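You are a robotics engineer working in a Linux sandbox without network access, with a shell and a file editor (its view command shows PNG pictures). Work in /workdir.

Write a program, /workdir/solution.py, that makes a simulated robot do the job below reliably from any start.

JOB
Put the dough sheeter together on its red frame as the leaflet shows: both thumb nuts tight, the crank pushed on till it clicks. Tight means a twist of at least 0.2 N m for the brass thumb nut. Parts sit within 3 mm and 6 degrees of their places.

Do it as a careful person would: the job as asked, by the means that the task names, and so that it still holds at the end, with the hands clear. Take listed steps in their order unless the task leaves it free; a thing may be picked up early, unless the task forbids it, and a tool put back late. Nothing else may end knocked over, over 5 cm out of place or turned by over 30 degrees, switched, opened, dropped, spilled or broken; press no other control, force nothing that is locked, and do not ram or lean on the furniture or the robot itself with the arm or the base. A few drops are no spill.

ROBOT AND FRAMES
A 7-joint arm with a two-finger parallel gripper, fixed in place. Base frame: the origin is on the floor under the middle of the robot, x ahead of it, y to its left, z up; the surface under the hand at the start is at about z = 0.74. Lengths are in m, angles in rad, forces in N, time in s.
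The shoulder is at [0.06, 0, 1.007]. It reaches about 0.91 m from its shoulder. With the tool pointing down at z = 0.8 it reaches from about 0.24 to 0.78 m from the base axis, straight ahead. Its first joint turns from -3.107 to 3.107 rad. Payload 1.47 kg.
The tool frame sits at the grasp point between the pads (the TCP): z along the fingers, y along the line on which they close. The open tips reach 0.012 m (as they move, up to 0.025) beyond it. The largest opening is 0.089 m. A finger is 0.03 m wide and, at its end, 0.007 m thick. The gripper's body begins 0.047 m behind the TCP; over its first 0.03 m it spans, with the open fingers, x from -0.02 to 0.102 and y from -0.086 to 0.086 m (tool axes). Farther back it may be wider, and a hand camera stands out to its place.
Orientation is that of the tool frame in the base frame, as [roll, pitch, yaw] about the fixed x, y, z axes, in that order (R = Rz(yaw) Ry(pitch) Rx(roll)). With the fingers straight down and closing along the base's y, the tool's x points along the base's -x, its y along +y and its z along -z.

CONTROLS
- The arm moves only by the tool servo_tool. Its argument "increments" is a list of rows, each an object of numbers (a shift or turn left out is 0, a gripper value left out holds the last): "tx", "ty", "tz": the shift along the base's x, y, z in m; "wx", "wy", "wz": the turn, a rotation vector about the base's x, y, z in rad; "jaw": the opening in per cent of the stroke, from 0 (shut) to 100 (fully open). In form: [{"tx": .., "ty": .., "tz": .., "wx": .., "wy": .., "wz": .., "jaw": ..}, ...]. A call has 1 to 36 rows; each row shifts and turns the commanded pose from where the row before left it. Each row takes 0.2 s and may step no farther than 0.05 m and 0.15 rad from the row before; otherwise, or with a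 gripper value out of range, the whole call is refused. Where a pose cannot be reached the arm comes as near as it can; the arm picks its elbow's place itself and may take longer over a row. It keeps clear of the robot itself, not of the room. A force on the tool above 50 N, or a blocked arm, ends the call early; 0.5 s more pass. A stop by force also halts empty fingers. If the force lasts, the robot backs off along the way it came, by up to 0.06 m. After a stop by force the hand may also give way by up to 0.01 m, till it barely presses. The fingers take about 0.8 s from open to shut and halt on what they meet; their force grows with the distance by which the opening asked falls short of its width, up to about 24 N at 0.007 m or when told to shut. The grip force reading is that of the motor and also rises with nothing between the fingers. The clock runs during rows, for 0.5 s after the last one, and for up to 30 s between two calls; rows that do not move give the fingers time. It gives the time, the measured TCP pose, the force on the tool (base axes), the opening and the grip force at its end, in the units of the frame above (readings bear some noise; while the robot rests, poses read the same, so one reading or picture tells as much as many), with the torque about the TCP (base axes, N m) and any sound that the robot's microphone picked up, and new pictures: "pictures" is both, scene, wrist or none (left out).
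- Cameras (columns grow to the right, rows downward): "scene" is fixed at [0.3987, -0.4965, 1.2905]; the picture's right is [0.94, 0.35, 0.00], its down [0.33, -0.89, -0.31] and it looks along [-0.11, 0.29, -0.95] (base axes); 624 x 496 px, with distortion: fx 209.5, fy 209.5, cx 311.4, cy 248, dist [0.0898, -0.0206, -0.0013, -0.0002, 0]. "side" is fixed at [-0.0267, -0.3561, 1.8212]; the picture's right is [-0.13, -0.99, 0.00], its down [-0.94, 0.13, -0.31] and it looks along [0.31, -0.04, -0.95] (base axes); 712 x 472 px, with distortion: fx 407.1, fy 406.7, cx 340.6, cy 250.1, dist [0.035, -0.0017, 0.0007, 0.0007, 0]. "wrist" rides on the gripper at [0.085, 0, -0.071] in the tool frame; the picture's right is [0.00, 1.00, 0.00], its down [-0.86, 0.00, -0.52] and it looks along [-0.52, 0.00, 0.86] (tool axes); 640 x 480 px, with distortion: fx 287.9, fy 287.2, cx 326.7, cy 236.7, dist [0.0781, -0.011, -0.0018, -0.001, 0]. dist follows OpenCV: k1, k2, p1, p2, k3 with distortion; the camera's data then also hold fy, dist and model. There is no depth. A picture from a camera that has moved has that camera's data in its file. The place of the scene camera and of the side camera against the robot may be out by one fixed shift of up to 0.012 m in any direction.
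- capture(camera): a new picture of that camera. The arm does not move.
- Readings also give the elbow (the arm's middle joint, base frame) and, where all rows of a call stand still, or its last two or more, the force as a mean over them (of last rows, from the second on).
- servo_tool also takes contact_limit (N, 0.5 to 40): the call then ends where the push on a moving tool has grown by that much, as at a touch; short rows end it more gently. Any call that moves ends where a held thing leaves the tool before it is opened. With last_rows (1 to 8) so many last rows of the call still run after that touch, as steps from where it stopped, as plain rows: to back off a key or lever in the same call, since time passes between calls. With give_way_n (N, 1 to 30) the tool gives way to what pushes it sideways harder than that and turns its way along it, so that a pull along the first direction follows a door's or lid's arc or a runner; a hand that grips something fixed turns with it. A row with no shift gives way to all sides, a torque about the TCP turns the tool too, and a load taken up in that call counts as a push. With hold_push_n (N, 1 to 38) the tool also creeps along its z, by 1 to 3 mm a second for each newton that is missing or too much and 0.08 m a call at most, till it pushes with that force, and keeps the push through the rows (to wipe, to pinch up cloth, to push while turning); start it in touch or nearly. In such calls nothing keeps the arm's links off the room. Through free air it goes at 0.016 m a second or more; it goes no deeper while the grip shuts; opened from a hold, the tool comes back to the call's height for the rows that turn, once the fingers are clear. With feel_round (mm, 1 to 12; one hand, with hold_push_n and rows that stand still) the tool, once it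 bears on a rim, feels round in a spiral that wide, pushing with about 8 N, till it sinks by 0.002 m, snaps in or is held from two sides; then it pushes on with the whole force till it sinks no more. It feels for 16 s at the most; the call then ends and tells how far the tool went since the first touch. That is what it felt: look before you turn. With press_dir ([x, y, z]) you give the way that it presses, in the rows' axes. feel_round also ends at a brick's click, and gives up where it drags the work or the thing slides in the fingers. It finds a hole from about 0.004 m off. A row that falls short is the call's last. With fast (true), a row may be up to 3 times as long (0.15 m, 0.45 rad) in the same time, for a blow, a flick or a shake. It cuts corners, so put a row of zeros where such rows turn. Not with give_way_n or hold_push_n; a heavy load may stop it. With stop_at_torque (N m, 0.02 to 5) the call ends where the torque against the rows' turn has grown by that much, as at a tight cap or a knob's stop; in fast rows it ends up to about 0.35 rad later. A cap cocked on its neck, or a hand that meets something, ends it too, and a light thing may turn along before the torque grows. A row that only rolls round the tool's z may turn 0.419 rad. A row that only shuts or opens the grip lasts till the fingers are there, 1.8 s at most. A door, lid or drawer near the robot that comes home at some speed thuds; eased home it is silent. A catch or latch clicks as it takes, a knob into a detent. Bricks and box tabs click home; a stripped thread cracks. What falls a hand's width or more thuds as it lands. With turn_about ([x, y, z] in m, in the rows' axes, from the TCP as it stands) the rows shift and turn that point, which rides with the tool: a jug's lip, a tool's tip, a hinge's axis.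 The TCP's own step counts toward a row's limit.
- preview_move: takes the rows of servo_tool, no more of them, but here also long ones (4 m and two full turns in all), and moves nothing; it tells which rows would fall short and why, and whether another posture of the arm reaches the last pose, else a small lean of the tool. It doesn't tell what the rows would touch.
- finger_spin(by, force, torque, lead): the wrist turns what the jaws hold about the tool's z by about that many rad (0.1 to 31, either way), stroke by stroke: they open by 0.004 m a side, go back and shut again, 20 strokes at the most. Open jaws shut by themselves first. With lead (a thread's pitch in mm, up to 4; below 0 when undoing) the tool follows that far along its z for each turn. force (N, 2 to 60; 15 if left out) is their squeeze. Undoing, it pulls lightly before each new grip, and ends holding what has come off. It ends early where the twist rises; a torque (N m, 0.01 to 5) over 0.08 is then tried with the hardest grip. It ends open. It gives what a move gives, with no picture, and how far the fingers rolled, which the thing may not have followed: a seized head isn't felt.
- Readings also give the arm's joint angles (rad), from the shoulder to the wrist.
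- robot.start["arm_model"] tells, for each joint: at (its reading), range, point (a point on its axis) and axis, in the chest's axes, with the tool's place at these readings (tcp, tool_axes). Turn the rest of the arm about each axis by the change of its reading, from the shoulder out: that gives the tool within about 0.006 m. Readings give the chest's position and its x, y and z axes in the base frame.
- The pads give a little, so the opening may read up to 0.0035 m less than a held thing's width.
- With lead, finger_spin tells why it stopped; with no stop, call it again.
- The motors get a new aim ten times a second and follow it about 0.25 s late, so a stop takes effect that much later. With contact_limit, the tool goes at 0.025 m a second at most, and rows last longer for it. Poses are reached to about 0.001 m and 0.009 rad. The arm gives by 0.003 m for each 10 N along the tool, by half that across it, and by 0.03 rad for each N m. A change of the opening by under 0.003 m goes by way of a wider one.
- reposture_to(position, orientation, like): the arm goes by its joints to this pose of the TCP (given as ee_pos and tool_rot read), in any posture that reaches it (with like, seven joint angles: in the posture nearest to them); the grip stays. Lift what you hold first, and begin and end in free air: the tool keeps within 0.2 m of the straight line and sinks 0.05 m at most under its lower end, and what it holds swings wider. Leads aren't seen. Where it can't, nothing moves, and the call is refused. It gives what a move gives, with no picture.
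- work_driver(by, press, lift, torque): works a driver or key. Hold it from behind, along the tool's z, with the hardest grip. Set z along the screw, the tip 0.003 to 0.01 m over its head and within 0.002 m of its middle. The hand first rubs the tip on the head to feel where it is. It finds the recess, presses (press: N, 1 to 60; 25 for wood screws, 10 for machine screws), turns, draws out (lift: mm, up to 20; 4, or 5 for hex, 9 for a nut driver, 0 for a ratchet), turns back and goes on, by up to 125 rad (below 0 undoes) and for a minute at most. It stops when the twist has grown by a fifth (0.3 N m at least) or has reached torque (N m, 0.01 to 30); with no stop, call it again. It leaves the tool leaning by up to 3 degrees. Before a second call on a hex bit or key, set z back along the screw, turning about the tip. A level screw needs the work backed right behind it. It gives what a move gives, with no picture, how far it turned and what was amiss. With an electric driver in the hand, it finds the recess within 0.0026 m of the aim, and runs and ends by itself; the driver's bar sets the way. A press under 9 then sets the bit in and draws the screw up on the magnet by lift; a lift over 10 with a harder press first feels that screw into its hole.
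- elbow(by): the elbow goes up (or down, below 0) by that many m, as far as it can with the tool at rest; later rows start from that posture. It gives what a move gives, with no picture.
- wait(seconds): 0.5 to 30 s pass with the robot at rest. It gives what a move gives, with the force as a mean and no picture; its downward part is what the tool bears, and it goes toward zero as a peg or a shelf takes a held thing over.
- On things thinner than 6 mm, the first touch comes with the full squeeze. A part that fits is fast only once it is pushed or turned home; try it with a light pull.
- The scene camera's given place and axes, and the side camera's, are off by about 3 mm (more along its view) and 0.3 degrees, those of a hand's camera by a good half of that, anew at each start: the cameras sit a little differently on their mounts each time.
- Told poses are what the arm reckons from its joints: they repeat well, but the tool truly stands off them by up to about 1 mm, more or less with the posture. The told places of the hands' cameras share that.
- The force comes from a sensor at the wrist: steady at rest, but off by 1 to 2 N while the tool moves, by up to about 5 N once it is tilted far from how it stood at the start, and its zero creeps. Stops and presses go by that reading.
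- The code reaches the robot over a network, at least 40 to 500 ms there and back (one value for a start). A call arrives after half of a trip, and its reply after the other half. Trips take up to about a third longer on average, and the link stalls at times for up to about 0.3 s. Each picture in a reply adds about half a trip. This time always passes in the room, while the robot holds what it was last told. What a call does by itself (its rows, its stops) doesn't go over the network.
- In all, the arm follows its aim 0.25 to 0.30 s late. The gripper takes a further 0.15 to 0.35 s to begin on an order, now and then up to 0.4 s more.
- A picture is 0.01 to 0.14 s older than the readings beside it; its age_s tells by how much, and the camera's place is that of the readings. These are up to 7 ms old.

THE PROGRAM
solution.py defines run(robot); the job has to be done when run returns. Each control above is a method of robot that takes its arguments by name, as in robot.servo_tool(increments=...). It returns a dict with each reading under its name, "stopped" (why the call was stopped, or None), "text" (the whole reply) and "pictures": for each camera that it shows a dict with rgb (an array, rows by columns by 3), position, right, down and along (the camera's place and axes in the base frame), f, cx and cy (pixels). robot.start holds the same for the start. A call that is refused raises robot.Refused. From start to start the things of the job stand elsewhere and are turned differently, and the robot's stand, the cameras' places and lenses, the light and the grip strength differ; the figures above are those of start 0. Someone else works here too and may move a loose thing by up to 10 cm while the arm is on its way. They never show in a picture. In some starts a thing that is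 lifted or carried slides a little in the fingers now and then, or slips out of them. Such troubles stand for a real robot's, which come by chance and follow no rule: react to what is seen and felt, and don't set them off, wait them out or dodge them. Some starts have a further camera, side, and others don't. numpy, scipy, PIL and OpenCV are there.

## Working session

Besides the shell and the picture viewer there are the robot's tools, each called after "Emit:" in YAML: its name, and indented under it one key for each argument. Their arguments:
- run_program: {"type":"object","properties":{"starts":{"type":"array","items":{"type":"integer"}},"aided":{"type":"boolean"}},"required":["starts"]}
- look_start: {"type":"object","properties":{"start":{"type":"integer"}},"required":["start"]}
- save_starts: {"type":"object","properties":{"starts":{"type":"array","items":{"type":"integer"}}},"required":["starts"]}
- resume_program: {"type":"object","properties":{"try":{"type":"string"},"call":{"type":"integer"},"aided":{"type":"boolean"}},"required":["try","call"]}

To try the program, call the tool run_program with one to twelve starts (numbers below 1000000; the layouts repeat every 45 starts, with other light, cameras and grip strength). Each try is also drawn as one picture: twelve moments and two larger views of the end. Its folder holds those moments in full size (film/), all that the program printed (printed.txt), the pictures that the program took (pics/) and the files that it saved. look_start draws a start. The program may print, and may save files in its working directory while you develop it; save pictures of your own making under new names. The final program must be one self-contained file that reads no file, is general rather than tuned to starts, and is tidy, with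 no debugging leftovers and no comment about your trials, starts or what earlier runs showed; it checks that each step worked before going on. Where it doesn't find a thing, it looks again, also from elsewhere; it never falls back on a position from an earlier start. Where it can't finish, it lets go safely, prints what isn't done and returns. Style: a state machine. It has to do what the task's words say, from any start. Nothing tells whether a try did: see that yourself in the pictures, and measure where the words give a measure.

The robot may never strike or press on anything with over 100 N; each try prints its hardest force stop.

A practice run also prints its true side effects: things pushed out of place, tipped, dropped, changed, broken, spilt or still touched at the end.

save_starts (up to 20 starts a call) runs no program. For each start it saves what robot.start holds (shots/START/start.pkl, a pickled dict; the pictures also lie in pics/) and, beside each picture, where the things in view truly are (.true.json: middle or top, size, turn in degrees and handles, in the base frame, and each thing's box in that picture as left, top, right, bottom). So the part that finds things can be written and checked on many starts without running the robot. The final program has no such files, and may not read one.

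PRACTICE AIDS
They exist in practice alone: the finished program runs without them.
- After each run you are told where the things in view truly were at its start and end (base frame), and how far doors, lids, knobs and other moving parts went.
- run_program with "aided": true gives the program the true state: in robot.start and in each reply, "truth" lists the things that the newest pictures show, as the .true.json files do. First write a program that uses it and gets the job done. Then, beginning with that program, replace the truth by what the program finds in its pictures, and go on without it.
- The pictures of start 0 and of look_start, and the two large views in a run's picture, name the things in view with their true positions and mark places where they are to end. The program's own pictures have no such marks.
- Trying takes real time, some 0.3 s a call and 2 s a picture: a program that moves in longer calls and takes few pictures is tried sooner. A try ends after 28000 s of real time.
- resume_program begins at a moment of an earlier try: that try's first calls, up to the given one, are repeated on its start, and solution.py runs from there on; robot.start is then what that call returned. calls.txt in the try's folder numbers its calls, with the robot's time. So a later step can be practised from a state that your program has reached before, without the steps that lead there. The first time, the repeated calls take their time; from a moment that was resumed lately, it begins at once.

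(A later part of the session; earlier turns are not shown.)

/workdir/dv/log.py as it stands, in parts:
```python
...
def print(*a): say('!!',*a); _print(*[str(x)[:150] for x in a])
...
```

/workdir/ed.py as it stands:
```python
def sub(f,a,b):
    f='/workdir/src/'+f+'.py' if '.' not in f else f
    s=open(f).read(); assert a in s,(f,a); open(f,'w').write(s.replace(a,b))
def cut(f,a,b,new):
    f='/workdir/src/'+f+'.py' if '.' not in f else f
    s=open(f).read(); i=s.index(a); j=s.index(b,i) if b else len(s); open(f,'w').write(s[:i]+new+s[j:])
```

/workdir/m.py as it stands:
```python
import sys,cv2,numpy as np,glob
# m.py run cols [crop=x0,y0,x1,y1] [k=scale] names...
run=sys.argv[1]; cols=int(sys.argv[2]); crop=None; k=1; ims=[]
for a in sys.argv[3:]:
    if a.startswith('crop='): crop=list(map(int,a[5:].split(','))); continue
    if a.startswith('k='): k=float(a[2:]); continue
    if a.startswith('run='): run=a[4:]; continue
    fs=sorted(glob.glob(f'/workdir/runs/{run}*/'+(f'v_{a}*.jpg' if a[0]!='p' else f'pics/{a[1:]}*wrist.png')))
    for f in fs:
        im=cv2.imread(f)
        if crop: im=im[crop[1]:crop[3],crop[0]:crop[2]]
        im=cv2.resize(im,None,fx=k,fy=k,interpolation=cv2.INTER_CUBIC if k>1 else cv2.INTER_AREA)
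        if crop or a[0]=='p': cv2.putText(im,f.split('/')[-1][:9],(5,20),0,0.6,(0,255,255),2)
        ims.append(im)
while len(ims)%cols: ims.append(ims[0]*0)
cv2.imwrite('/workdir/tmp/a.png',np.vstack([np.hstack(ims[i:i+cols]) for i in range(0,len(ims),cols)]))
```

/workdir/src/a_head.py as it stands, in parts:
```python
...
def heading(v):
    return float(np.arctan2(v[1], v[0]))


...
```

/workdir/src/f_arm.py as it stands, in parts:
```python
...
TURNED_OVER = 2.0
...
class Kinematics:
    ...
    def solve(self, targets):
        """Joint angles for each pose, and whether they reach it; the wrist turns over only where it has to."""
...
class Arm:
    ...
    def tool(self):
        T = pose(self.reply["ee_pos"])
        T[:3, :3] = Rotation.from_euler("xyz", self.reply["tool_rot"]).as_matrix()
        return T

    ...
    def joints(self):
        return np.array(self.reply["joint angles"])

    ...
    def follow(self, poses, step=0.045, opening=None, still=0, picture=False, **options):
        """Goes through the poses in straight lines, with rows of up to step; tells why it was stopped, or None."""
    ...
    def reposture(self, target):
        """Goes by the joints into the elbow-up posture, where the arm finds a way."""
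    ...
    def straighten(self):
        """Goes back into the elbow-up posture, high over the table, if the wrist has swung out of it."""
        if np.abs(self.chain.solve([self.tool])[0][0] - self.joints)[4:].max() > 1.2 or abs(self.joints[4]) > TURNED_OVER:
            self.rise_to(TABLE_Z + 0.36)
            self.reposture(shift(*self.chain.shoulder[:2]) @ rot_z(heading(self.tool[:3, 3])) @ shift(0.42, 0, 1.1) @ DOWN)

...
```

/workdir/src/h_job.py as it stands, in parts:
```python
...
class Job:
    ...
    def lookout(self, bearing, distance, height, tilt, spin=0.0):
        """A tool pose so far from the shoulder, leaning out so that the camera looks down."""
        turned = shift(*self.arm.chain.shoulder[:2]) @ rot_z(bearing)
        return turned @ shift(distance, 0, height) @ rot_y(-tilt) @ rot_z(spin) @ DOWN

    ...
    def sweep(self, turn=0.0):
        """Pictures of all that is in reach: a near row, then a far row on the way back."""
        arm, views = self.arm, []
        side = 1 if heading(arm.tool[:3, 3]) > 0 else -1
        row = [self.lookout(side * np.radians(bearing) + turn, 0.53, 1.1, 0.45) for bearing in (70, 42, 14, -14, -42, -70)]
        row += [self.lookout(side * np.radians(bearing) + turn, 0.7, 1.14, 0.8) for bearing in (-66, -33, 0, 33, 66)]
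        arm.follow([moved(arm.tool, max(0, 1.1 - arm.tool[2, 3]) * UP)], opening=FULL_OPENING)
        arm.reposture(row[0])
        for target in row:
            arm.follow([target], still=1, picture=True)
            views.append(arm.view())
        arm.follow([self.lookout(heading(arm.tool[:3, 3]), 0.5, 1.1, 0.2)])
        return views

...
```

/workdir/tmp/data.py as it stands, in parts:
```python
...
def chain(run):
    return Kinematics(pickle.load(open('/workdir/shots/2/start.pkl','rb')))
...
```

```bash
cd /workdir && cat src/b_shape.py src/c_models.py; cat dv/log.py; cat lg.py; cat tmp/data.py
```

```text
# ---------------------------------------------------------------- solid models

def box(xs, ys, zs):
    return np.array(list(itertools.product(xs, ys, zs)), float)


def prism(outline, axis, ends):
    return np.array([np.insert(np.array(p, float), axis, e) for p in outline for e in ends])


def rod(axis, middle, profile, sides=28):
    """A turned solid; profile lists (place along the axis, radius)."""
    angles = np.arange(sides) * 2 * np.pi / sides
    ring = np.c_[np.cos(angles), np.sin(angles)]
    return np.vstack([np.insert(middle + r * ring, axis, at, axis=1) for at, r in profile])


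def mirrored(solids, *signs):
    return list(solids) + [s * np.array(signs) for s in solids]


class Shape:
    """A union of convex solids (corners in mm), with points along its edges."""

    def __init__(self, solids, spacing=2.0):
        self.solids = [np.asarray(s, float) * MM for s in solids]
        self.corners = np.vstack(self.solids)
        planes, edges, offset = [], [], 0
        for solid in self.solids:
            hull = ConvexHull(solid)
            planes.append(np.unique(hull.equations.round(6), axis=0))
            for face, others in enumerate(hull.neighbors):
                for k, other in enumerate(others):
                    a, b = hull.equations[face, :3], hull.equations[other, :3]
                    if other > face and a @ b < 0.99999:
                        i, j = np.delete(hull.simplices[face], k)
                        count = max(1, round(np.linalg.norm(solid[i] - solid[j]) / MM / spacing))
                        edges += [np.r_[offset + i, offset + j, (n + 0.5) / count, a, b, 0.5 / count]
                                  for n in range(count)]
            offset += len(solid)
        self.planes = np.vstack(planes)
        self.firsts = np.cumsum([0] + [len(p) for p in planes[:-1]])
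        edges = np.array(edges)
        start, end = self.corners[edges[:, 0].astype(int)], self.corners[edges[:, 1].astype(int)]
        points = start + (end - start) * edges[:, 2:3]
        tangents = (end - start) / np.linalg.norm(end - start, axis=1, keepdims=True)
        a, b = edges[:, 3:6], edges[:, 6:9]
        angles = (np.arange(24) + 0.5) * np.pi / 12
        filled = np.mean([self.depth(points + 2e-4 * (np.cos(t) * a + np.sin(t) * np.cross(tangents, a))) > -1e-6
                          for t in angles], axis=0)
        smooth = np.sum(a * b, axis=1) > 0.8
        keep = np.where(smooth, filled < 0.55, (np.abs(filled - 0.5) > 0.09) & (filled < 0.9))
        keep = np.random.default_rng(0).permutation(np.flatnonzero(keep))
        self.lengths = (2 * np.linalg.norm(end - start, axis=1) * edges[:, 9])[keep]
        self.points, self.tangents, self.smooth = points[keep], tangents[keep], smooth[keep]
        self.side_a, self.side_b = a[keep], b[keep]
        self.low, self.high = self.corners.min(0), self.corners.max(0)
        self.middle = (self.low + self.high) / 2
        self.radius = np.linalg.norm(self.corners - self.middle, axis=1).max()

    def depth(self, points):
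        """How deep each point lies in the shape; below 0 outside."""
        heights = self.planes[:, :3] @ points.T + self.planes[:, 3:]
        return -np.maximum.reduceat(heights, self.firsts).min(axis=0)

    def hides(self, points, eye, margin=-1e-4):
        """Which points the shape, grown by margin, hides from the eye."""
        heights = self.planes[:, :3] @ points.T + self.planes[:, 3:] - margin
        rates = self.planes[:, :3] @ (eye - points).T
        rates[np.abs(rates) < 1e-12] = 1e-12
        cuts = -heights / rates
        enter = np.maximum.reduceat(np.where(rates < 0, cuts, 0.0), self.firsts)
        leave = np.minimum.reduceat(np.where(rates > 0, cuts, 1.0), self.firsts)
        return (np.maximum(enter, 0) < np.minimum(leave, 1)).any(axis=0)

    def edges_seen(self, eye, most=900):
        """The indices of edge points that show from the eye."""
        rays = eye - self.points
        a, b = np.sum(rays * self.side_a, axis=1) > 0, np.sum(rays * self.side_b, axis=1) > 0
        index = np.flatnonzero(np.where(self.smooth, a != b, a | b))[:most]
        return index[~self.hides(self.points[index], eye)]

    def inner(self):
        """Points spread through the shape's volume."""
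        points = np.random.default_rng(0).uniform(self.low, self.high, (3000, 3))
        return points[self.depth(points) > 0][:60]

    def probes(self):
        """A thinned set of surface points, for clearance tests."""
        points = np.vstack([self.corners, self.points])
        return points[np.unique(np.round(points / 0.004), axis=0, return_index=True)[1]]


def gap(shape_a, pose_a, shape_b, pose_b, limit=0.02):
    """About the least distance between two placed shapes, up to limit."""
    between = inv(pose_b) @ pose_a
    if np.linalg.norm(apply(between, shape_a.middle) - shape_b.middle) > shape_a.radius + shape_b.radius + limit:
        return limit
    least = limit
    for mover, other, T in ((shape_a, shape_b, between), (shape_b, shape_a, inv(between))):
        points = apply(T, mover.probes)
        near = np.all((points > other.low - limit) & (points < other.high + limit), axis=1)
        if near.any():
            least = min(least, -other.depth(points[near]).max())
    return least


def lowest(shape, T):
    return apply(T, shape.corners)[:, 2].min()


def frame_solids():
    post = prism([(12.6, 43.8), (33.9, 43.8), (33.9, 116), (15.1, 116), (12.6, 111)], 0, (74.1, 85.9))
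    fence = (11.8, 18.4)
    quarter = [post, box((65.8, 68.5), (19.3, 81), fence), box((52.3, 65.8), (19.3, 21.9), fence),
               box((52.3, 65.8), (78.3, 81), fence)]
    half = mirrored(quarter, 1, -1, 1) + [
        box((74.1, 85.9), (-33.9, 33.9), (11.8, 43.8)), box((56.7, 59.4), (-13.7, 13.7), fence),
        rod(2, (80, -23), [(116, 3), (138.7, 3), (139.6, 2.2)], 16)]
    return mirrored(half, -1, -1, 1) + [box((-109.6, 109.6), (-87.7, 87.7), (0, 11.8))]


def block_solids(height, notch_below):
    """An H-shaped block that rides on the posts, with a half-round notch on top."""
    angles = np.linspace(0, np.pi / 2, 5)
    ys, deep = 5.5 * np.sin(angles), 5.5 * np.cos(angles)
    top, foot = height - 0.1 - deep, 0.1 + deep * notch_below
    zs = (0.1, height - 0.1)
    half = [prism([(ys[i], foot[i]), (ys[i + 1], foot[i + 1]), (ys[i + 1], top[i + 1]), (ys[i], top[i])],
                  0, (-10.55, 10.55)) for i in range(4)]
    half += [box((-10.55, 10.55), (5.5, 12), zs)] + mirrored([box((6.67, 10.55), (12, 16.9), zs)], -1, 1, 1)
    return mirrored(half, 1, -1, 1)


def tray_solids():
    walls = [box((-55.3, 55.3), (14.9, 17.3), (0, 17.9)), box((52.9, 55.3), (-14.9, 14.9), (0, 17.9))]
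    return mirrored(walls, -1, -1, 1) + [box((-52.9, 52.9), (-14.9, 14.9), (0, 2))]


def roller_solids(drive):
    solids = [rod(0, (0, 0), [(-a, r), (b, r)], 24) for a, b, r in
              ((59.5, 59.5, 15), (67.4, 67.4, 8), (93.6, 99.6 if drive else 93.6, 5))]
    return solids + [rod(0, (0, 0), [(99.6, 3.7), (115.4, 3.7)], 24)] * drive


def rest_solids():
    chocks = [box((43.5, 53.4), ys, (7.7, 16)) for ys in ((16, 22), (50, 56))]
    return [box((-59.8, 59.8), (-65.6, 65.6), (0, 7.7))] + mirrored(mirrored(chocks, -1, 1, 1), 1, -1, 1)


def table_solids():
    return mirrored([box((62.2, 64.8), (-26.8, 26.8), (0, 82.3))], -1, 1, 1) + [
        box((-62.2, 62.2), (-26.5, 26.5), (50.6, 65.4))]


def bridge_solids():
    hole = rod(2, (80, -23), [(7.8, 3.6), (8.05, 3.6)], 12)
    return [box((-93.8, 93.8), (-31.9, 31.9), (0, 7.8)), box((-34.3, 34.3), (-8.5, 8.5), (7.8, 29.8))] + mirrored(
        [hole], -1, -1, 1)


def nut_solids():
    return [rod(2, (0, 0), [(6, 12.85), (16, 12.85), (16.9, 12)], 32), rod(2, (0, 0), [(0, 9), (6, 9)], 20),
            rod(2, (0, 0), [(16.9, 3.85), (17.15, 3.85)], 16)]


def crank_solids():
    """The hub's socket opens downward at the origin."""
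    return [rod(2, (0, 0), [(0, 10.8), (16.3, 10.8)]), rod(2, (40, 0), [(0, 10), (16.3, 10)]),
            box((-9.6, 50.3), (-9.3, 9.3), (16.3, 25.4)), rod(2, (40, 0), [(25.4, 6.3), (30, 9), (58, 9), (62, 6.1)])]


def leaflet_solids():
    """The sheet leans back from its lower edge, which lies along y."""
    return [prism([(0, 2), (148.5, 259.2), (149.5, 258.7), (1, 1.5)], 1, (-210, 210))]


def fingertip(opening):
    """How far the tips reach beyond the tool's origin at this opening."""
    return float(np.interp(opening, [0.02, 0.035, 0.045, 0.062, 0.075, 0.089],
                           [0.025, 0.0242, 0.023, 0.0199, 0.0166, 0.0122]))


@functools.cache
def fingers_shape(opening_mm):
    pad, tip = opening_mm / 2, fingertip(opening_mm * MM) / MM
    outline = [(-11, tip), (11, tip), (15, tip - 4), (15, tip - 43), (-15, tip - 43), (-15, tip - 4)]
    elbow = min(pad + 44, 86)
    finger = [prism(outline, 1, (pad, pad + 6.8)), box((-9, 9), (pad + 6.8, pad + 13), (tip - 43, tip - 19)),
              prism([(pad, tip - 42), (pad + 16, tip - 41), (elbow, tip - 66), (elbow, -80), (35, -95),
                     (10, -70)], 0, (-17, 17))]
    return Shape(mirrored(finger, 1, -1, 1), spacing=4)


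def fingers_at(opening):
    """The fingers at this opening, in tool axes."""
    return fingers_shape(round(opening / MM))


HAND_BODY = Shape([box((-20, 30), (-36, 36), (-46, -77)),
                   np.vstack([box((-20, 20), (-40, 40), (-70,)), box((-40, 40), (-52, 52), (-110, -150))]),
                   box((66, 102), (-25, 25), (-97, -55)), box((-56, -34), (-26, 26), (-128, -72)),
                   prism([(30, -130), (40, -130), (80, -88), (70, -84)], 1, (-6, 6)),
                   rod(2, (0, 0), [(-290, 55), (-150, 50)], 8)], spacing=6)
import pickle,time,traceback
np.set_printoptions(precision=2,suppress=True,linewidth=200)
LOG=open('log.txt','w')
def say(*a):
    _print(*[round(x,2) if isinstance(x,float) else (np.array(x) if isinstance(x,tuple) and x and isinstance(x[0],float) else x) for x in a],file=LOG,flush=True)
DUMP=[]; CALLS=[0]; SHOTS=[]
class Spy:
    def __init__(s,r): s.r=r; s.start=r.start; s.Refused=r.Refused
    def __getattr__(s,n):
        def call(**k):
            r=getattr(s.r,n)(**k); CALLS[0]+=1
            rows=k.get('increments',[]); o={a:b for a,b in k.items() if a not in('increments','pictures','position','orientation','like')}
            if 'ee_pos' in r:
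                extra=[l for l in r['text'].split('\n') if l.split(':')[0] not in ('t','ee_pos','tool_rot','wrist_force','mean force','ft_torque','gripper_width','finger_force','joint angles','elbow','chest position','chest axes',"joints allow a turn about the tool's z of")]
                say(f"   #{CALLS[0]} t{r['t']} {n[:5]}{len(rows)}",o or '',np.array(r['ee_pos'])*1000,'F',np.array(r['wrist_force']),'M',np.array(r['ft_torque']),f"w{r['gripper_width']*1000:.1f}",'q357',np.array(r['joint angles'])[2::2],'el',round(r['elbow'][2],2),'PIC' if r['pictures'] else '',' | '.join(extra).replace('the force on the tool changed by as much as was asked; the commanded pose now lies on the row\'s line, as far along as the tool got','TOUCH')[:400])
            return r
        return call
Job.note=lambda self,*a: say('  ',*a)
_view=Arm.view
def view(self):
    v=_view(self); v.call=CALLS[0]; SHOTS.append(v)
    DUMP.append(dict(call=v.call,pic=self.reply['pictures']['wrist'],tool=self.tool,opening=self.opening)); return v
Arm.view=view
def draw(job,v,name):
    im=np.clip(v.image,0,255).astype(np.uint8)
    for t in job.scene.things:
        if t.kind in (LEAFLET,TIN) or v.covers(t.middle,t.shape.radius) or t is job.part:
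            for p in v.outline(t.shape,t.pose,job.scene.blockers(t),500)[1]: im[int(p[1]+.5),int(p[0]+.5)]=(0,255,255) if t is job.part else (0,255,0)
    cv2.putText(im,name,(5,20),0,0.6,(255,255,0),2); cv2.imwrite(f'v_{name}.jpg',im[...,::-1],[1,92])
STOP=globals().get('STOP')
KINDS={k.name:k for k in (FRAME,LEAFLET,REST,TIN,TRAY,WHITE,BLUE,DRIVE,IDLER,FEED,BRIDGE,NUT,CRANK)}
def plain(x):
    if hasattr(x,'_fields'): return (type(x).__name__,[plain(y) for y in x])
    return x
def named(x):
    if isinstance(x,tuple): return globals()[x[0]](*[named(y) for y in x[1]])
    return x
def freeze(job,state):
    th=job.scene.things
    return dict(state=state and state.__name__,things=[(t.kind.name,t.pose,t.seat) for t in th],part=th.index(job.part) if job.part in th else None,chroma=job.scene.chroma,top=np.packbits(job.scene.top),bare=np.packbits(job.scene.bare),
        steps=[s.seats for s in job.steps],plan=plain(job.plan),place=plain(job.place),held=job.held,err=job.arm.camera_error,chain=job.arm.chain.__dict__)
def thaw(job,d):
    sc=job.scene=Scene.__new__(Scene); sc.log=[]; sc.things=[]; sc.chroma=d['chroma']; sc.top=np.unpackbits(d['top']).reshape(MAP_SIZE[::-1])
    sc.bare=np.unpackbits(d.get('bare',d['top'])).reshape(MAP_SIZE[::-1]); job.frame_seen=True
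    for n,p,s in d['things']: sc.add(KINDS[n],p).seat=s
    job.arm.chain.__dict__.update(d['chain'])
    job.frame=sc.things[0]; job.planner=Planner(job.arm.chain,sc); job.part=sc.things[d['part']] if d['part'] is not None else None
    job.steps=job.steps[-len(d['steps']):]
    for s,seats in zip(job.steps,d['steps']): s.seats=seats
    job.plan,job.place,job.held,job.arm.camera_error=named(d['plan']),named(d['place']),d['held'],d['err']
    return getattr(job,globals().get('STATE') or d['state'])
_print=print
def print(*a): say('!!',*a); _print(*[str(x)[:150] for x in a])
def run(robot):
    if 'FROZEN' in globals() and 'arm_model' not in robot.start: robot.start['arm_model']=FROZEN['model']
    job=Job(Spy(robot)); state=thaw(job,FROZEN) if 'FROZEN' in globals() else job.survey; CALLS[0]=globals().get('CALL0',0); t0=time.process_time()
    try:
        while state:
            name=state.__name__
            say(f'== {name} {job.step.kind.name if job.steps else ""} cpu{time.process_time()-t0:.0f} MB{__import__("resource").getrusage(0).ru_maxrss//1024}')
            state=job.advance(state) if hasattr(job,'advance') else state()
            if name=='survey':
                say('cam',twist_of(job.arm.camera_error)*1000,' '.join(f"{k.name.replace(' ','')[:5]}{r[0]*100:.0f}" for k,r in job.scene.log))
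            if name in('choose','approach') and job.plan:
                p=job.plan; say(f'   plan {p.cost:.1f} grasp {p.grasp.cost:.1f} pick {p.pick.cost:.1f} tilt {np.degrees(tilt_of(p.pick.tool)):.0f} open {p.pick.opening*1000:.0f} place {p.place.cost:.1f} tilt {np.degrees(tilt_of(p.place.tool)):.0f}')
            if name in ('choose','align') and job.plan: pickle.dump(freeze(job,state),open(f'st_{CALLS[0]}.pkl','wb'))
            if SHOTS and job.scene:
                for v in (SHOTS if name in('survey','find','review') else SHOTS[-1:]): draw(job,v,f'{v.call:03d}_{name}')
                SHOTS.clear()
                DUMP[-1].update(state=name,err=job.arm.camera_error,things=[(t.kind.name,t.pose,t.seat,t is job.part) for t in job.scene.things],held=job.held,grasp=job.plan and tuple(job.plan.grasp))
            if STOP and STOP(job,state) or job.setbacks>globals().get('SB',7): break
    except Exception:
        say(traceback.format_exc()); print(traceback.format_exc()[-100:])
        if SHOTS and job.scene: draw(job,SHOTS[-1],f'{SHOTS[-1].call:03d}_error')
    pickle.dump(DUMP,open('dump.pkl','wb'))
    print('left:',[(s.kind.name,len(s.seats)) for s in job.steps][:2])
# lg.py RUN [from-pattern] [n lines] : compact log
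import sys,glob,re
f=sorted(glob.glob(f'/workdir/runs/{sys.argv[1]}*/log.txt'))
mode=sys.argv[2] if len(sys.argv)>2 else ''
for p in f:
    L=open(p).read().split('\n'); print('#####',p.split('/')[-2])
    L=[re.sub(r'\s+',' ',l).replace('[ ','[').replace('; the commanded pose is now the measured one','').replace('contact_limit','cl').replace("'",'') for l in L]
    if mode in('','s'):
        out=[];cur=''
        for l in L:
            if l.startswith('== choose') : out.append(cur); cur=''
            elif l.startswith('== approach'): cur+=' '+l[12:].split(' cpu')[0]+':'
            elif l.startswith(' plan') and 'plan' not in cur: cur+=' plan'+re.sub(r'grasp |pick |place |open \d+ |tilt ',lambda m:{'g':'g','p':'p','o':'','t':'/'}[m.group(0)[0]],l[5:]).replace(' /','/')
            elif l.startswith(' look'): cur+=' L'+l.split()[1]
            elif l.startswith(' held'): cur+=' H'+l.split()[1]
            elif l.startswith((' lower',' felt',' spun',' leant')): cur+=' '+l.split()[0]+str([round(float(x),1) for x in re.findall(r'-?\d+\.?\d*',l)][:3]).replace(' ','')
            elif l.startswith(' check'): X=[float(x) for x in re.findall(r'-?\d+\.?\d*',l)]; cur+=f' C{X[0]}/{X[1]},{sum(x*x for x in X[2:5])**.5:.1f}mm,{sum(x*x for x in X[5:8])**.5:.0f}'
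            elif l.startswith(('!!','cam',' sides','== find','== recover','== set_down','== finish','== give')) or 'Error' in l or 'File' in l: cur+=' '+l[:160]
            elif 'heard' in l: cur+=' '+l.split()[0]+re.search(r'heard: [^|]*',l).group(0)
            if 'passed its limit' in l: cur+=' '+l.split()[0]+'FORCESTOP'
        print('\n'.join(out+[cur]))
    else:
        a,b=map(int,mode.split('-')); on=False
        for l in L:
            m=re.match(r' #(\d+) ',l)
            if m: on=a<=int(m.group(1))<=b
            if on: print(re.sub(r'q357 \S+ \S+ \S+ el \S+','',l)[:420] if len(sys.argv)<4 else l[:420])
import sys; sys.path.insert(0,'/workdir')
from prog import *
import pickle,json,glob
STARTS=[0,1,2,3,6,7,8,9,10,11,12,13]
def toolof(r):
    T=pose(r['ee_pos']); T[:3,:3]=Rotation.from_euler('xyz',r['tool_rot']).as_matrix(); return T
def viewof(r,err=np.eye(4)): return View(r['pictures']['wrist'],err,toolof(r),r['gripper_width'])
def survey(s):
    st,log=pickle.load(open(sorted(glob.glob(f'/workdir/runs/*_start{s}/survey.pkl'))[-1],'rb'))
    return st,[viewof(r) for r in log]
def truth(s):
    best={}
    L=max((json.load(open(f))['things'] for f in glob.glob(f'/workdir/shots/{s}/pics/*.true.json')),key=len)
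    out=[]
    for t in L:
        n=t['name']; c=t['centre']; T=pose((c[0],c[1],0.74),(0,0,np.radians(t['yaw'])))
        k={'sheeter frame':'frame','crumb tray':'tray','long drive roller':'drive','short roller':'idler','white bearing block':'white','blue gap block':'blue','feed table':'table','top bridge':'bridge','brass thumb nut':'nut','crank':'crank'}[n]
        if k=='white' and t['tilt']>90: T=T@shift(0,0,0.02)@rot_x(np.pi)
        if k=='crank': T=T@shift(-0.02)
        if k=='drive': T=T@rot_z(-np.pi/2)@shift(-0.011,0,0.0227)
        if k=='idler': T=T@rot_z(-np.pi/2)@shift(0,0,0.0227)
        out.append((k,T))
    return out
SH=dict(frame=Shape(frame_solids()),tray=Shape(tray_solids()),drive=Shape(roller_solids(True)),idler=Shape(roller_solids(False)),white=Shape(block_solids(20,False),1),blue=Shape(block_solids(31.5,True),1),table=Shape(table_solids()),bridge=Shape(bridge_solids()),nut=Shape(nut_solids(),1),crank=Shape(crank_solids(),1.5))
def overlay(v,items,k=1,box=None,gain=1):
    im=np.clip(v.image*gain,0,255).astype(np.uint8); x0,y0=0,0
    if box is not None: x0,y0,x1,y1=box; im=im[y0:y1,x0:x1]
    im=cv2.resize(im,None,fx=k,fy=k,interpolation=cv2.INTER_CUBIC)
    for it in items:
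        S,T=it[:2]; px=v.outline(S,T,it[2] if len(it)>2 else ())[1]
        for p in px:
            q=(p-[x0,y0]+0.5)*k-0.5; cv2.circle(im,(int(q[0]*16),int(q[1]*16)),8,(0,255,0),-1,cv2.LINE_AA,4)
    return im
def save(ims,cols,f='/workdir/tmp/a.png'):
    ims=list(ims)
    while len(ims)%cols: ims.append(ims[0]*0)
    cv2.imwrite(f,np.vstack([np.hstack(ims[i:i+cols]) for i in range(0,len(ims),cols)])[...,::-1])
np.set_printoptions(precision=2,suppress=True,linewidth=200)
KINDS={k.name:k for k in (FRAME,LEAFLET,REST,TIN,TRAY,WHITE,BLUE,DRIVE,IDLER,FEED,BRIDGE,NUT,CRANK)}
def dump(run):
    D=pickle.load(open(glob.glob(f'/workdir/runs/{run}*/dump.pkl')[0],'rb'))
    err=[d['err'] for d in D if 'err' in d]; err=err[0] if err else np.eye(4)
    for d in D: d['view']=View(d['pic'],err,d['tool'],d['opening'])
    return D
def scene_at(D,i):
    sc=Scene([d['view'] for d in D[:11]])
    for n,p,s,_ in D[i]['things']: sc.add(KINDS[n],p).seat=s
    return sc
def chain(run):
    return Kinematics(pickle.load(open('/workdir/shots/2/start.pkl','rb')))
def job_at(run,call):
    import os; cwd=os.getcwd(); os.chdir('/workdir/tmp')
    import solution as S; os.chdir(cwd)
    class R: start=pickle.load(open('/workdir/shots/2/start.pkl','rb')); Refused=KeyError
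    job=S.Job(R); S.thaw(job,pickle.load(open(glob.glob(f'/workdir/runs/{run}*/st_{call}.pkl')[0],'rb'))); return S,job
def mapim(S,job,spots=()):
    sc=job.scene; im=np.dstack([sc.top*80+sc.bare*80]*3).astype(np.uint8)
    for t in sc.things:
        for p in apply(t.pose,t.shape.probes): cv2.circle(im,((p[:2]-MAP_CORNER)/MAP_CELL).astype(int).tolist(),1,(255,255,0) if t is job.part else (255,0,0),-1)
    for p in spots: cv2.circle(im,((p[:2]-MAP_CORNER)/MAP_CELL).astype(int).tolist(),4,(0,255,0),-1)
    cv2.circle(im,((-MAP_CORNER)/MAP_CELL).astype(int).tolist(),6,(0,0,255),-1)
    return im[::-1]
```

```bash
cd /workdir && cp -r src src_bak_024 && ls runs | tail -8 && pgrep -af mem.txt; python3 lg.py '023*start10' 1-24 x | cut -c1-220
```

```text
021_start4
022_start7
023_start1
023_start10
023_start4
023_start6
023_start7
023_start8
##### 023_start10
 #1 t0.8 servo1 [401.8 -270.4 1099.2] F [0.2 -0.3 0.2] M [0.06 0.03 -0.01] w88.8 q357 [-0.02 -0. 2.48] el 1.3 
 #2 t4.4 repos0 [240.8 -498.4 1100.1] F [0. 0.6 0.1] M [-0.07 0.01 0. ] w88.8 q357 [-0.04 -0.01 0.01] el 1.31 
 #3 t5.4 servo2 [241.7 -497.7 1099.7] F [-0.1 0.6 0.1] M [-0.08 0.01 0. ] w88.8 q357 [-0.04 -0.01 0.01] el 1.3 PIC 
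 #4 t7.7 servo7 [454.3 -354.2 1100.6] F [-0.3 0.7 -0.3] M [-0.11 -0.03 -0.02] w88.8 q357 [0.15 0.04 -0.03] el 1.31 PIC 
 #5 t9.8 servo7 [574.3 -129.5 1100. ] F [-0.4 0.7 -0.6] M [-0.1 -0.07 -0.04] w88.8 q357 [0.43 0.11 -0.08] el 1.3 PIC 
 #6 t11.8 servo7 [573.9 128.6 1099.5] F [-0.4 0.4 -1. ] M [-0.03 -0.1 -0.04] w88.8 q357 [0.67 0.21 -0.14] el 1.3 PIC 
 #7 t14.1 servo7 [454.2 354.5 1100.9] F [0. 0.2 -0.9] M [0.02 -0.02 -0.01] w88.8 q357 [0.87 0.3 -0.22] el 1.3 PIC 
 #8 t16.2 servo7 [240.4 497.4 1099.7] F [0.2 -0.4 -0.7] M [0.1 0.01 0.01] w88.8 q357 [1.02 0.45 -0.3 ] el 1.29 PIC 
 #9 t18.1 servo6 [345.5 639.5 1140.4] F [0.1 -0.9 -1.2] M [0.23 -0.03 0.03] w88.8 q357 [2.11 0.65 -0.4 ] el 1.26 PIC 
 #10 t21.1 servo10 [647.5 381. 1140.6] F [-0.5 0.3 -1.7] M [0.08 -0.16 -0.07] w88.8 q357 [2. 0.77 -0.46] el 1.26 PIC 
 #11 t23.9 servo10 [759.8 0.4 1139.2] F [-0.6 0.7 -1.6] M [-0.06 -0.19 -0.08] w88.8 q357 [1.93 0.83 -0.48] el 1.25 PIC 
 #12 t26.8 servo10 [647.3 -381.1 1140.2] F [-0.8 0.9 -0.5] M [-0.13 -0.1 -0.03] w88.8 q357 [1.86 0.91 -0.52] el 1.25 PIC 
 #13 t29.2 servo10 [403.7 -588.9 1140.5] F [-0.8 0.7 0.3] M [-0.05 -0.04 0.04] w88.8 q357 [1.61 1.13 -0.63] el 1.23 PIC out of reach, approached as far as the arm can: row 8 (row 8: joint 1 at its end (1 is at the should
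 #14 t30.9 servo5 [343.4 -411.9 1100.4] F [0.3 0.5 -0.3] M [-0.07 0.04 -0.01] w88.8 q357 [1.22 0.72 -0.51] el 1.25 
 #15 t42.1 servo24 [674.6 -15.1 949.2] F [0.3 0.1 -0.2] M [-0.01 0.04 0. ] w88.8 q357 [2.19 0.58 -2.22] el 1.21 PIC 
 #16 t43.6 elbow0 {by: 0.3} [674.6 -15.1 950.2] F [0.3 0.2 -0.3] M [-0.03 0.05 0.01] w88.8 q357 [2.87 0.14 -1.98] el 1.23 out of reach, approached as far as the arm can: row 1
 #17 t44.4 servo1 [674.5 -15.1 949.7] F [0.3 0.1 -0.2] M [-0.01 0.05 0. ] w88.8 q357 [2.87 0.14 -1.98] el 1.23 PIC 
 #18 t48.5 servo17 [676.2 -14.9 950.1] F [0. 0. -0.1] M [0.01 0. 0. ] w88.8 q357 [2.2 0.57 -0.31] el 1.21 PIC 
 #19 t50.1 elbow0 {by: 0.3} [675.8 -15.3 950. ] F [0. 0. -0.3] M [0.01 0. 0. ] w88.8 q357 [2.96 0.09 -0.05] el 1.24 out of reach, approached as far as the arm can: row 1
 #20 t50.9 servo1 [675.7 -15.2 949.7] F [-0.1 -0.1 -0.3] M [0.02 0. 0.01] w88.8 q357 [2.96 0.09 -0.06] el 1.24 PIC 
 #21 t55.1 servo17 [675.9 -15.4 950. ] F [-0.1 0.1 -0.3] M [0. -0.02 0. ] w88.8 q357 [2.22 0.55 1.59] el 1.21 PIC 
 #22 t56.4 elbow0 {by: 0.3} [676. -15.5 949.6] F [0.5 0.1 -0.1] M [-0.01 0.08 0. ] w88.8 q357 [2.53 0.34 1.7 ] el 1.23 out of reach, approached as far as the arm can: row 1
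 #23 t57.2 servo1 [676. -15.3 949.6] F [0.2 0.2 -0.2] M [-0.02 0.04 0. ] w88.8 q357 [2.52 0.34 1.7 ] el 1.23 PIC 
cam [1.64 1.05 -0.83 -2.65 -0.18 -1.17] frame54 leafl59 tin24 topbr61 crumb52 blueb52 blueb47 thumb69 thumb68 short48 short44 longd15 rolle33 feedt54 feedt47 crank52 white56 white54 white53 white50
== choose_crank_side crumb tray cpu69 MB488
 sides [5.44 6.38]
== choose crumb tray cpu69 MB488
 plan 3.1 grasp 1.3 pick 1.0 tilt 0 open 51 place 0.8 tilt 0
== approach crumb tray cpu70 MB488
 #24 t91.3 servo14 [412. -285.6 845. ] F [0.6 0. -0.2] M [0. 0.09 0. ] w50.8 q357 [2.01 0.38 0.83] el 1.28 
```

```bash
cd /workdir && for r in runs/023* runs/020*; do echo $r; grep -o "q357 \[[^]]*\]" $r/log.txt | awk '{gsub(/[\[\]]/," "); print $2}' | python3 -c "
import sys,numpy as np
x=np.array([float(l) for l in sys.stdin]); print(len(x), ' '.join('%.1f'%x[i:i+10][np.argmax(abs(x[i:i+10]))] for i in range(0,len(x),10)))"; grep -c elbow0 $r/log.txt; done
```

```text
runs/023_start1
251 2.1 2.6 2.5 2.5 2.6 2.4 1.2 0.2 -0.1 0.1 0.4 0.3 -0.2 -0.3 0.5 0.5 0.1 0.1 0.1 -0.2 -0.3 -0.1 -0.1 -0.3 0.4 0.5
7
runs/023_start10
131 2.1 3.0 2.5 2.2 2.6 3.0 2.9 2.4 2.6 2.4 0.4 -0.2 0.9 -0.5
18
runs/023_start4
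190 1.0 0.8 0.2 0.1 0.4 0.2 0.7 -0.6 -0.5 -0.5 0.2 -0.3 -0.4 -0.6 -0.4 -0.5 0.5 0.3 -0.3
4
runs/023_start6
221 1.0 0.8 0.6 0.6 0.8 0.5 0.8 -0.5 0.3 0.3 0.4 0.4 0.3 0.3 0.3 0.3 0.3 0.3 -0.3 -0.1 -0.2 -0.5 0.1
4
runs/023_start7
251 -2.1 -1.9 -2.2 -2.5 -2.4 -2.8 -2.6 -2.4 -2.5 -3.0 -2.7 -2.4 -2.8 -2.8 -2.6 -2.7 -1.9 -0.9 -0.2 -0.2 -0.5 -0.4 1.0 0.7 1.0 0.1
18
runs/023_start8
167 1.0 0.9 0.1 -0.2 -0.3 0.4 0.2 -0.4 0.1 0.3 0.3 0.3 -0.2 -0.3 -0.3 -0.3 -0.3
2
runs/020_start0
324 2.1 2.1 2.1 1.1 -0.2 -0.3 -0.4 -0.5 -0.3 -0.7 -0.6 -0.5 -0.7 -0.6 -0.4 -0.5 -0.5 -0.6 0.1 0.2 0.7 0.6 0.3 -0.1 -0.1 -0.5 -0.5 -0.3 -0.8 -0.4 -1.1 -0.3 0.3
8
runs/020_start1
67 2.1 2.2 2.2 2.6 2.9 2.6 2.3
7
runs/020_start3
248 1.0 0.9 0.4 0.4 0.1 0.6 0.4 0.1 -0.1 0.5 0.4 0.2 -0.2 0.4 0.4 0.6 0.2 -0.4 -0.4 -0.1 -0.4 -0.5 -0.2 -0.6 -0.4
4
runs/020_start4
205 1.0 0.8 0.2 0.3 0.1 -0.2 0.3 -0.1 0.2 0.2 -0.3 -0.3 0.3 -0.2 -0.1 0.2 -0.2 -0.2 0.1 0.1 0.1
1
```

```bash
cd /workdir && python3 - <<'E'
from ed import *
sub('src/h_job.py','''        arm.reposture(row[0])
        for target in row:
            arm.follow([target], still=1, picture=True)''','''        for target in row:
            arm.reposture(target)
            arm.follow([target], still=1, picture=True)''')
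sub('src/h_job.py','''        arm.follow([self.lookout(heading(arm.tool[:3, 3]), 0.5, 1.1, 0.2)])
''','''        arm.reposture(self.lookout(heading(arm.tool[:3, 3]), 0.5, 1.1, 0.2))
''')
sub('src/f_arm.py','''if the wrist has swung out of it."""
        if np.abs(self.chain.solve([self.tool])[0][0] - self.joints)[4:].max() > 1.2 or abs(self.joints[4]) > TURNED_OVER:''','''if the arm has swung out of it."""
        if np.abs(self.chain.solve([self.tool])[0][0] - self.joints).max() > 1.2 or abs(self.joints[4]) > TURNED_OVER:''')
E
python3 lg.py '023*start4' | tail -12 | cut -c1-900; ls runs/023_start4 | tr '\n' ' ' | cut -c1-3000
```

```text
 plan 0.8 g0.4 p0.1/10 p0.3/10 blue block: L0.58 H0.47 H0.48 H0.45 lower[0.4,0.1,0.4] C0.47/0.47,1.4mm,30
 plan 1.2 g0.4 p0.5/10 p0.4/10 blue block: L0.55 H0.53 H0.49 H0.51 lower[0.0,-0.7,-0.7] C0.5/0.5,0.8mm,14
 plan 0.1 g0.0 p0.1/0 p0.0/0 short roller: L0.39 H0.36 H0.41 H0.47 lower[-0.1,0.5,0.9] C0.52/0.53,0.4mm,21
 plan 2.4 g1.3 p0.4/20 p0.8/20 white block: L0.53 H0.41 #121heard: thud  !! white block, carry: stopped in row 17: the held thing left the tool == recover white block cpu166 MB493 == find white block cpu166 MB493
 plan 13.9 g1.0 p3.9/50 p9.1/40 white block: L0.46 H0.46 == set_down white block cpu219 MB493 H0.39
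 plan 6.4 g1.0 p1.9/30 p3.5/60 white block: L0.45 H0.45 H0.46 H0.46 lower[0.2,-0.4,-0.2] C0.52/0.54,0.4mm,19
 plan 2.5 g1.3 p0.4/20 p0.8/20 white block: L0.49 H0.45 #157heard: thud  !! white block, carry: stopped in row 20: the held thing left the tool == recover white block cpu235 MB493 == find white block cpu235 MB493
 plan 15.2 g1.0 p5.1/50 p9.1/40 white block: L-1.0 !! white block, approach: it is not where it was == recover white block cpu276 MB493 == find white block cpu276 MB493
 plan 15.2 g1.0 p5.1/50 p9.1/40 white block: L-1.0 !! white block, approach: it is not where it was == recover white block cpu333 MB493 == find white block cpu333 MB493
 plan 15.2 g1.0 p5.1/50 p9.1/40 white block: L-1.0 !! white block, approach: it is not where it was == recover white block cpu393 MB493 == find white block cpu393 MB493
 plan 15.2 g1.0 p5.1/50 p9.1/40 white block: L-1.0 !! white block, approach: it is not where it was == recover white block cpu449 MB493 == find white block cpu449 MB493
 plan 15.2 g1.0 p5.1/50 p9.1/40 white block: L-1.0 !! white block, approach: it is not where it was !! left: [(white block, 1), (feed table, 2)]
calls.txt dump.pkl film film.png log.txt pics printed.txt solution.py st_101.pkl st_110.pkl st_114.pkl st_126.pkl st_137.pkl st_146.pkl st_150.pkl st_164.pkl st_170.pkl st_176.pkl st_182.pkl st_188.pkl st_19.pkl st_28.pkl st_34.pkl st_43.pkl st_47.pkl st_56.pkl st_60.pkl st_70.pkl st_74.pkl st_84.pkl st_88.pkl st_97.pkl v_003_survey.jpg v_004_survey.jpg v_005_survey.jpg v_006_survey.jpg v_007_survey.jpg v_008_survey.jpg v_009_survey.jpg v_010_survey.jpg v_011_survey.jpg v_012_survey.jpg v_013_survey.jpg v_017_survey.jpg v_018_survey.jpg v_019_survey.jpg v_021_approach.jpg v_025_carry.jpg v_027_align.jpg v_034_check.jpg v_036_approach.jpg v_040_carry.jpg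 v_042_align.jpg v_047_check.jpg v_049_approach.jpg v_053_carry.jpg v_055_align.jpg v_060_check.jpg v_063_approach.jpg v_067_carry.jpg v_069_align.jpg v_074_check.jpg v_077_approach.jpg v_081_carry.jpg v_083_align.jpg v_088_check.jpg v_090_approach.jpg v_094_carry.jpg v_096_align.jpg v_101_check.jpg v_103_approach.jpg v_107_carry.jpg v_109_align.jpg v_114_check.jpg v_116_approach.jpg v_120_carry.jpg v_124_find.jpg v_125_find.jpg v_126_find.jpg v_128_approach.jpg v_132_carry.jpg v_133_set_down.jpg v_139_approach.jpg v_143_carry.jpg v_145_align.jpg v_150_check.jpg v_152_approach.jpg v_156_carry.jpg v_162_find.jpg v_163_find.jpg v_164_find.jpg v_166_approach.jpg v_168_find.jpg v_169_find.jpg v_170_find.jpg v_172_approach.jpg v_174_find.jpg v_175_find.jpg v_176_find.jpg v_178_approach.jpg v_180_find.jpg v_181_find.jpg v_182_find.jpg v_184_approach.jpg v_186_find.jpg v_187_find.jpg v_188_find.jpg v_190_approach.jpg 
```

```bash
cd /workdir && python3 m.py 023_start4 3 162 163 164 166 156 124 && python3 lg.py '023*start4' 150-166 | cut -c1-200
```

```text
##### 023_start4
 #150 t520.9 servo9 [516.8 -59.9 930.4] F [-1.9 1.6 -0.7] M [-0.05 -0.15 -0.24] w34.4  PIC 
== check white block cpu227 MB493
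 frame 0.54 61.51 [0. 0.02 -0. -0.01 -0. 0.03]
 check [0.52 0.54] [0.32 -0.01 -0.15 4.18 -10.24 -14.96] 89.39
== tick_off white block cpu228 MB493
== choose white block cpu228 MB493
 plan 2.5 grasp 1.3 pick 0.4 tilt 20 open 37 place 0.8 tilt 20
== approach white block cpu231 MB493
 #151 t529.3 servo18 [444.6 -185.5 929.6] F [-0.5 0.6 0.1] M [-0.08 -0.08 0.04] w37.6  
 #152 t530.7 servo4 [445.1 -186.6 820.8] F [-0.2 0.5 0. ] M [-0.08 -0.03 0.04] w37.6  PIC 
 look 0.49 [-0.03 0.31 0. -0.04 -0.06 4.22]
 plan 2.5 grasp 1.3 pick 0.4 tilt 20 open 37 place 0.8 tilt 20
== grasp white block cpu235 MB493
 #153 t535.5 servo1 [445.9 -185.3 801.5] F [0. 0.5 -0.2] M [-0.08 -0.01 0.03] w37.6  
 #154 t537.3 servo6 {cl: 8} [444.7 -186.2 774.6] F [-0.4 0.5 0.1] M [-0.08 -0.07 0.04] w37.6  
 #155 t538.5 servo1 [444.7 -186.1 774.8] F [-0.4 0.6 0. ] M [-0.09 -0.07 0.04] w21.2  
 #156 t540.6 servo7 [444.8 -186.2 814.4] F [-0.2 0.6 -0.8] M [-0.1 -0.01 0.04] w21.2  PIC 
== carry white block cpu235 MB493
 held 0.45 [-0.12 0.6 -0.12 -0.84 0.08 0.96] [0.45 0.38 0.38 0.39 0.38]
 #157 t545.7 servo20 [672.7 -53.4 954.5] F [0.1 0.9 -0.6] M [-0.1 -0.02 0.02] w0.0  PIC heard: thud | stopped in row 20: the held thing left the tool
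!! white block, carry: stopped in row 20: the held thing left the tool
== recover white block cpu235 MB493
 #158 t547.0 servo1 [672.3 -53.1 954. ] F [-0.4 0.9 -0.4] M [-0.13 -0.06 0. ] w28.8  
 #159 t547.8 servo1 [672.3 -53.1 954. ] F [-0.3 1.1 -0.4] M [-0.15 -0.06 0.01] w28.8  
== find white block cpu235 MB493
 #160 t550.4 servo7 [671.3 -30. 940.2] F [0.2 0. 0.2] M [-0.01 0.01 0.02] w88.7  PIC 
 #161 t551.6 elbow0 {by: 0.3} [671.4 -30.2 940.4] F [0. 0.1 -0.2] M [-0.03 -0.02 0.01] w88.7 q357 [-0.32 0.17 1.8 ] el 1.24 out of reach, approached as far as the arm can: row 1
 #162 t552.4 servo1 [671.3 -30.2 940.2] F [0. 0.3 -0.3] M [-0.06 -0.01 0.01] w88.7 q357 [-0.32 0.17 1.8 ] el 1.24 PIC 
 #163 t556.5 servo17 [670.8 -30.6 940. ] F [-0.1 0. 0.2] M [-0.01 -0.03 0.01] w88.7 q357 [-0.02 0.01 -0. ] el 1.24 PIC 
 #164 t560.6 servo17 [671.8 -30.7 940.3] F [0.2 0. -0.4] M [-0.01 0.02 0. ] w88.7  PIC 
 fallen 0.57 [0.58 -0.1 0.75 -0. 0. 2.08]
== choose white block cpu246 MB493
 plan 15.2 grasp 1.0 pick 5.1 tilt 50 open 37 place 9.1 tilt 40
== approach white block cpu276 MB493
 #165 t595.1 servo15 [558. -112.2 891. ] F [0.1 0.3 0. ] M [-0.04 0. -0.02] w37.3  
 #166 t596.3 servo3 [559.4 -112.7 831.1] F [-0.2 0.1 0. ] M [-0.02 -0.02 -0.02] w37.3  PIC 
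 look -1.0 [370.39 459.94 -751.92 0.08 -0.01 -2079.23]
!! white block, approach: it is not where it was
 plan 15.2 grasp 1.0 pick 5.1 tilt 50 open 37 place 9.1 tilt 40
== recover white block cpu276 MB493
```

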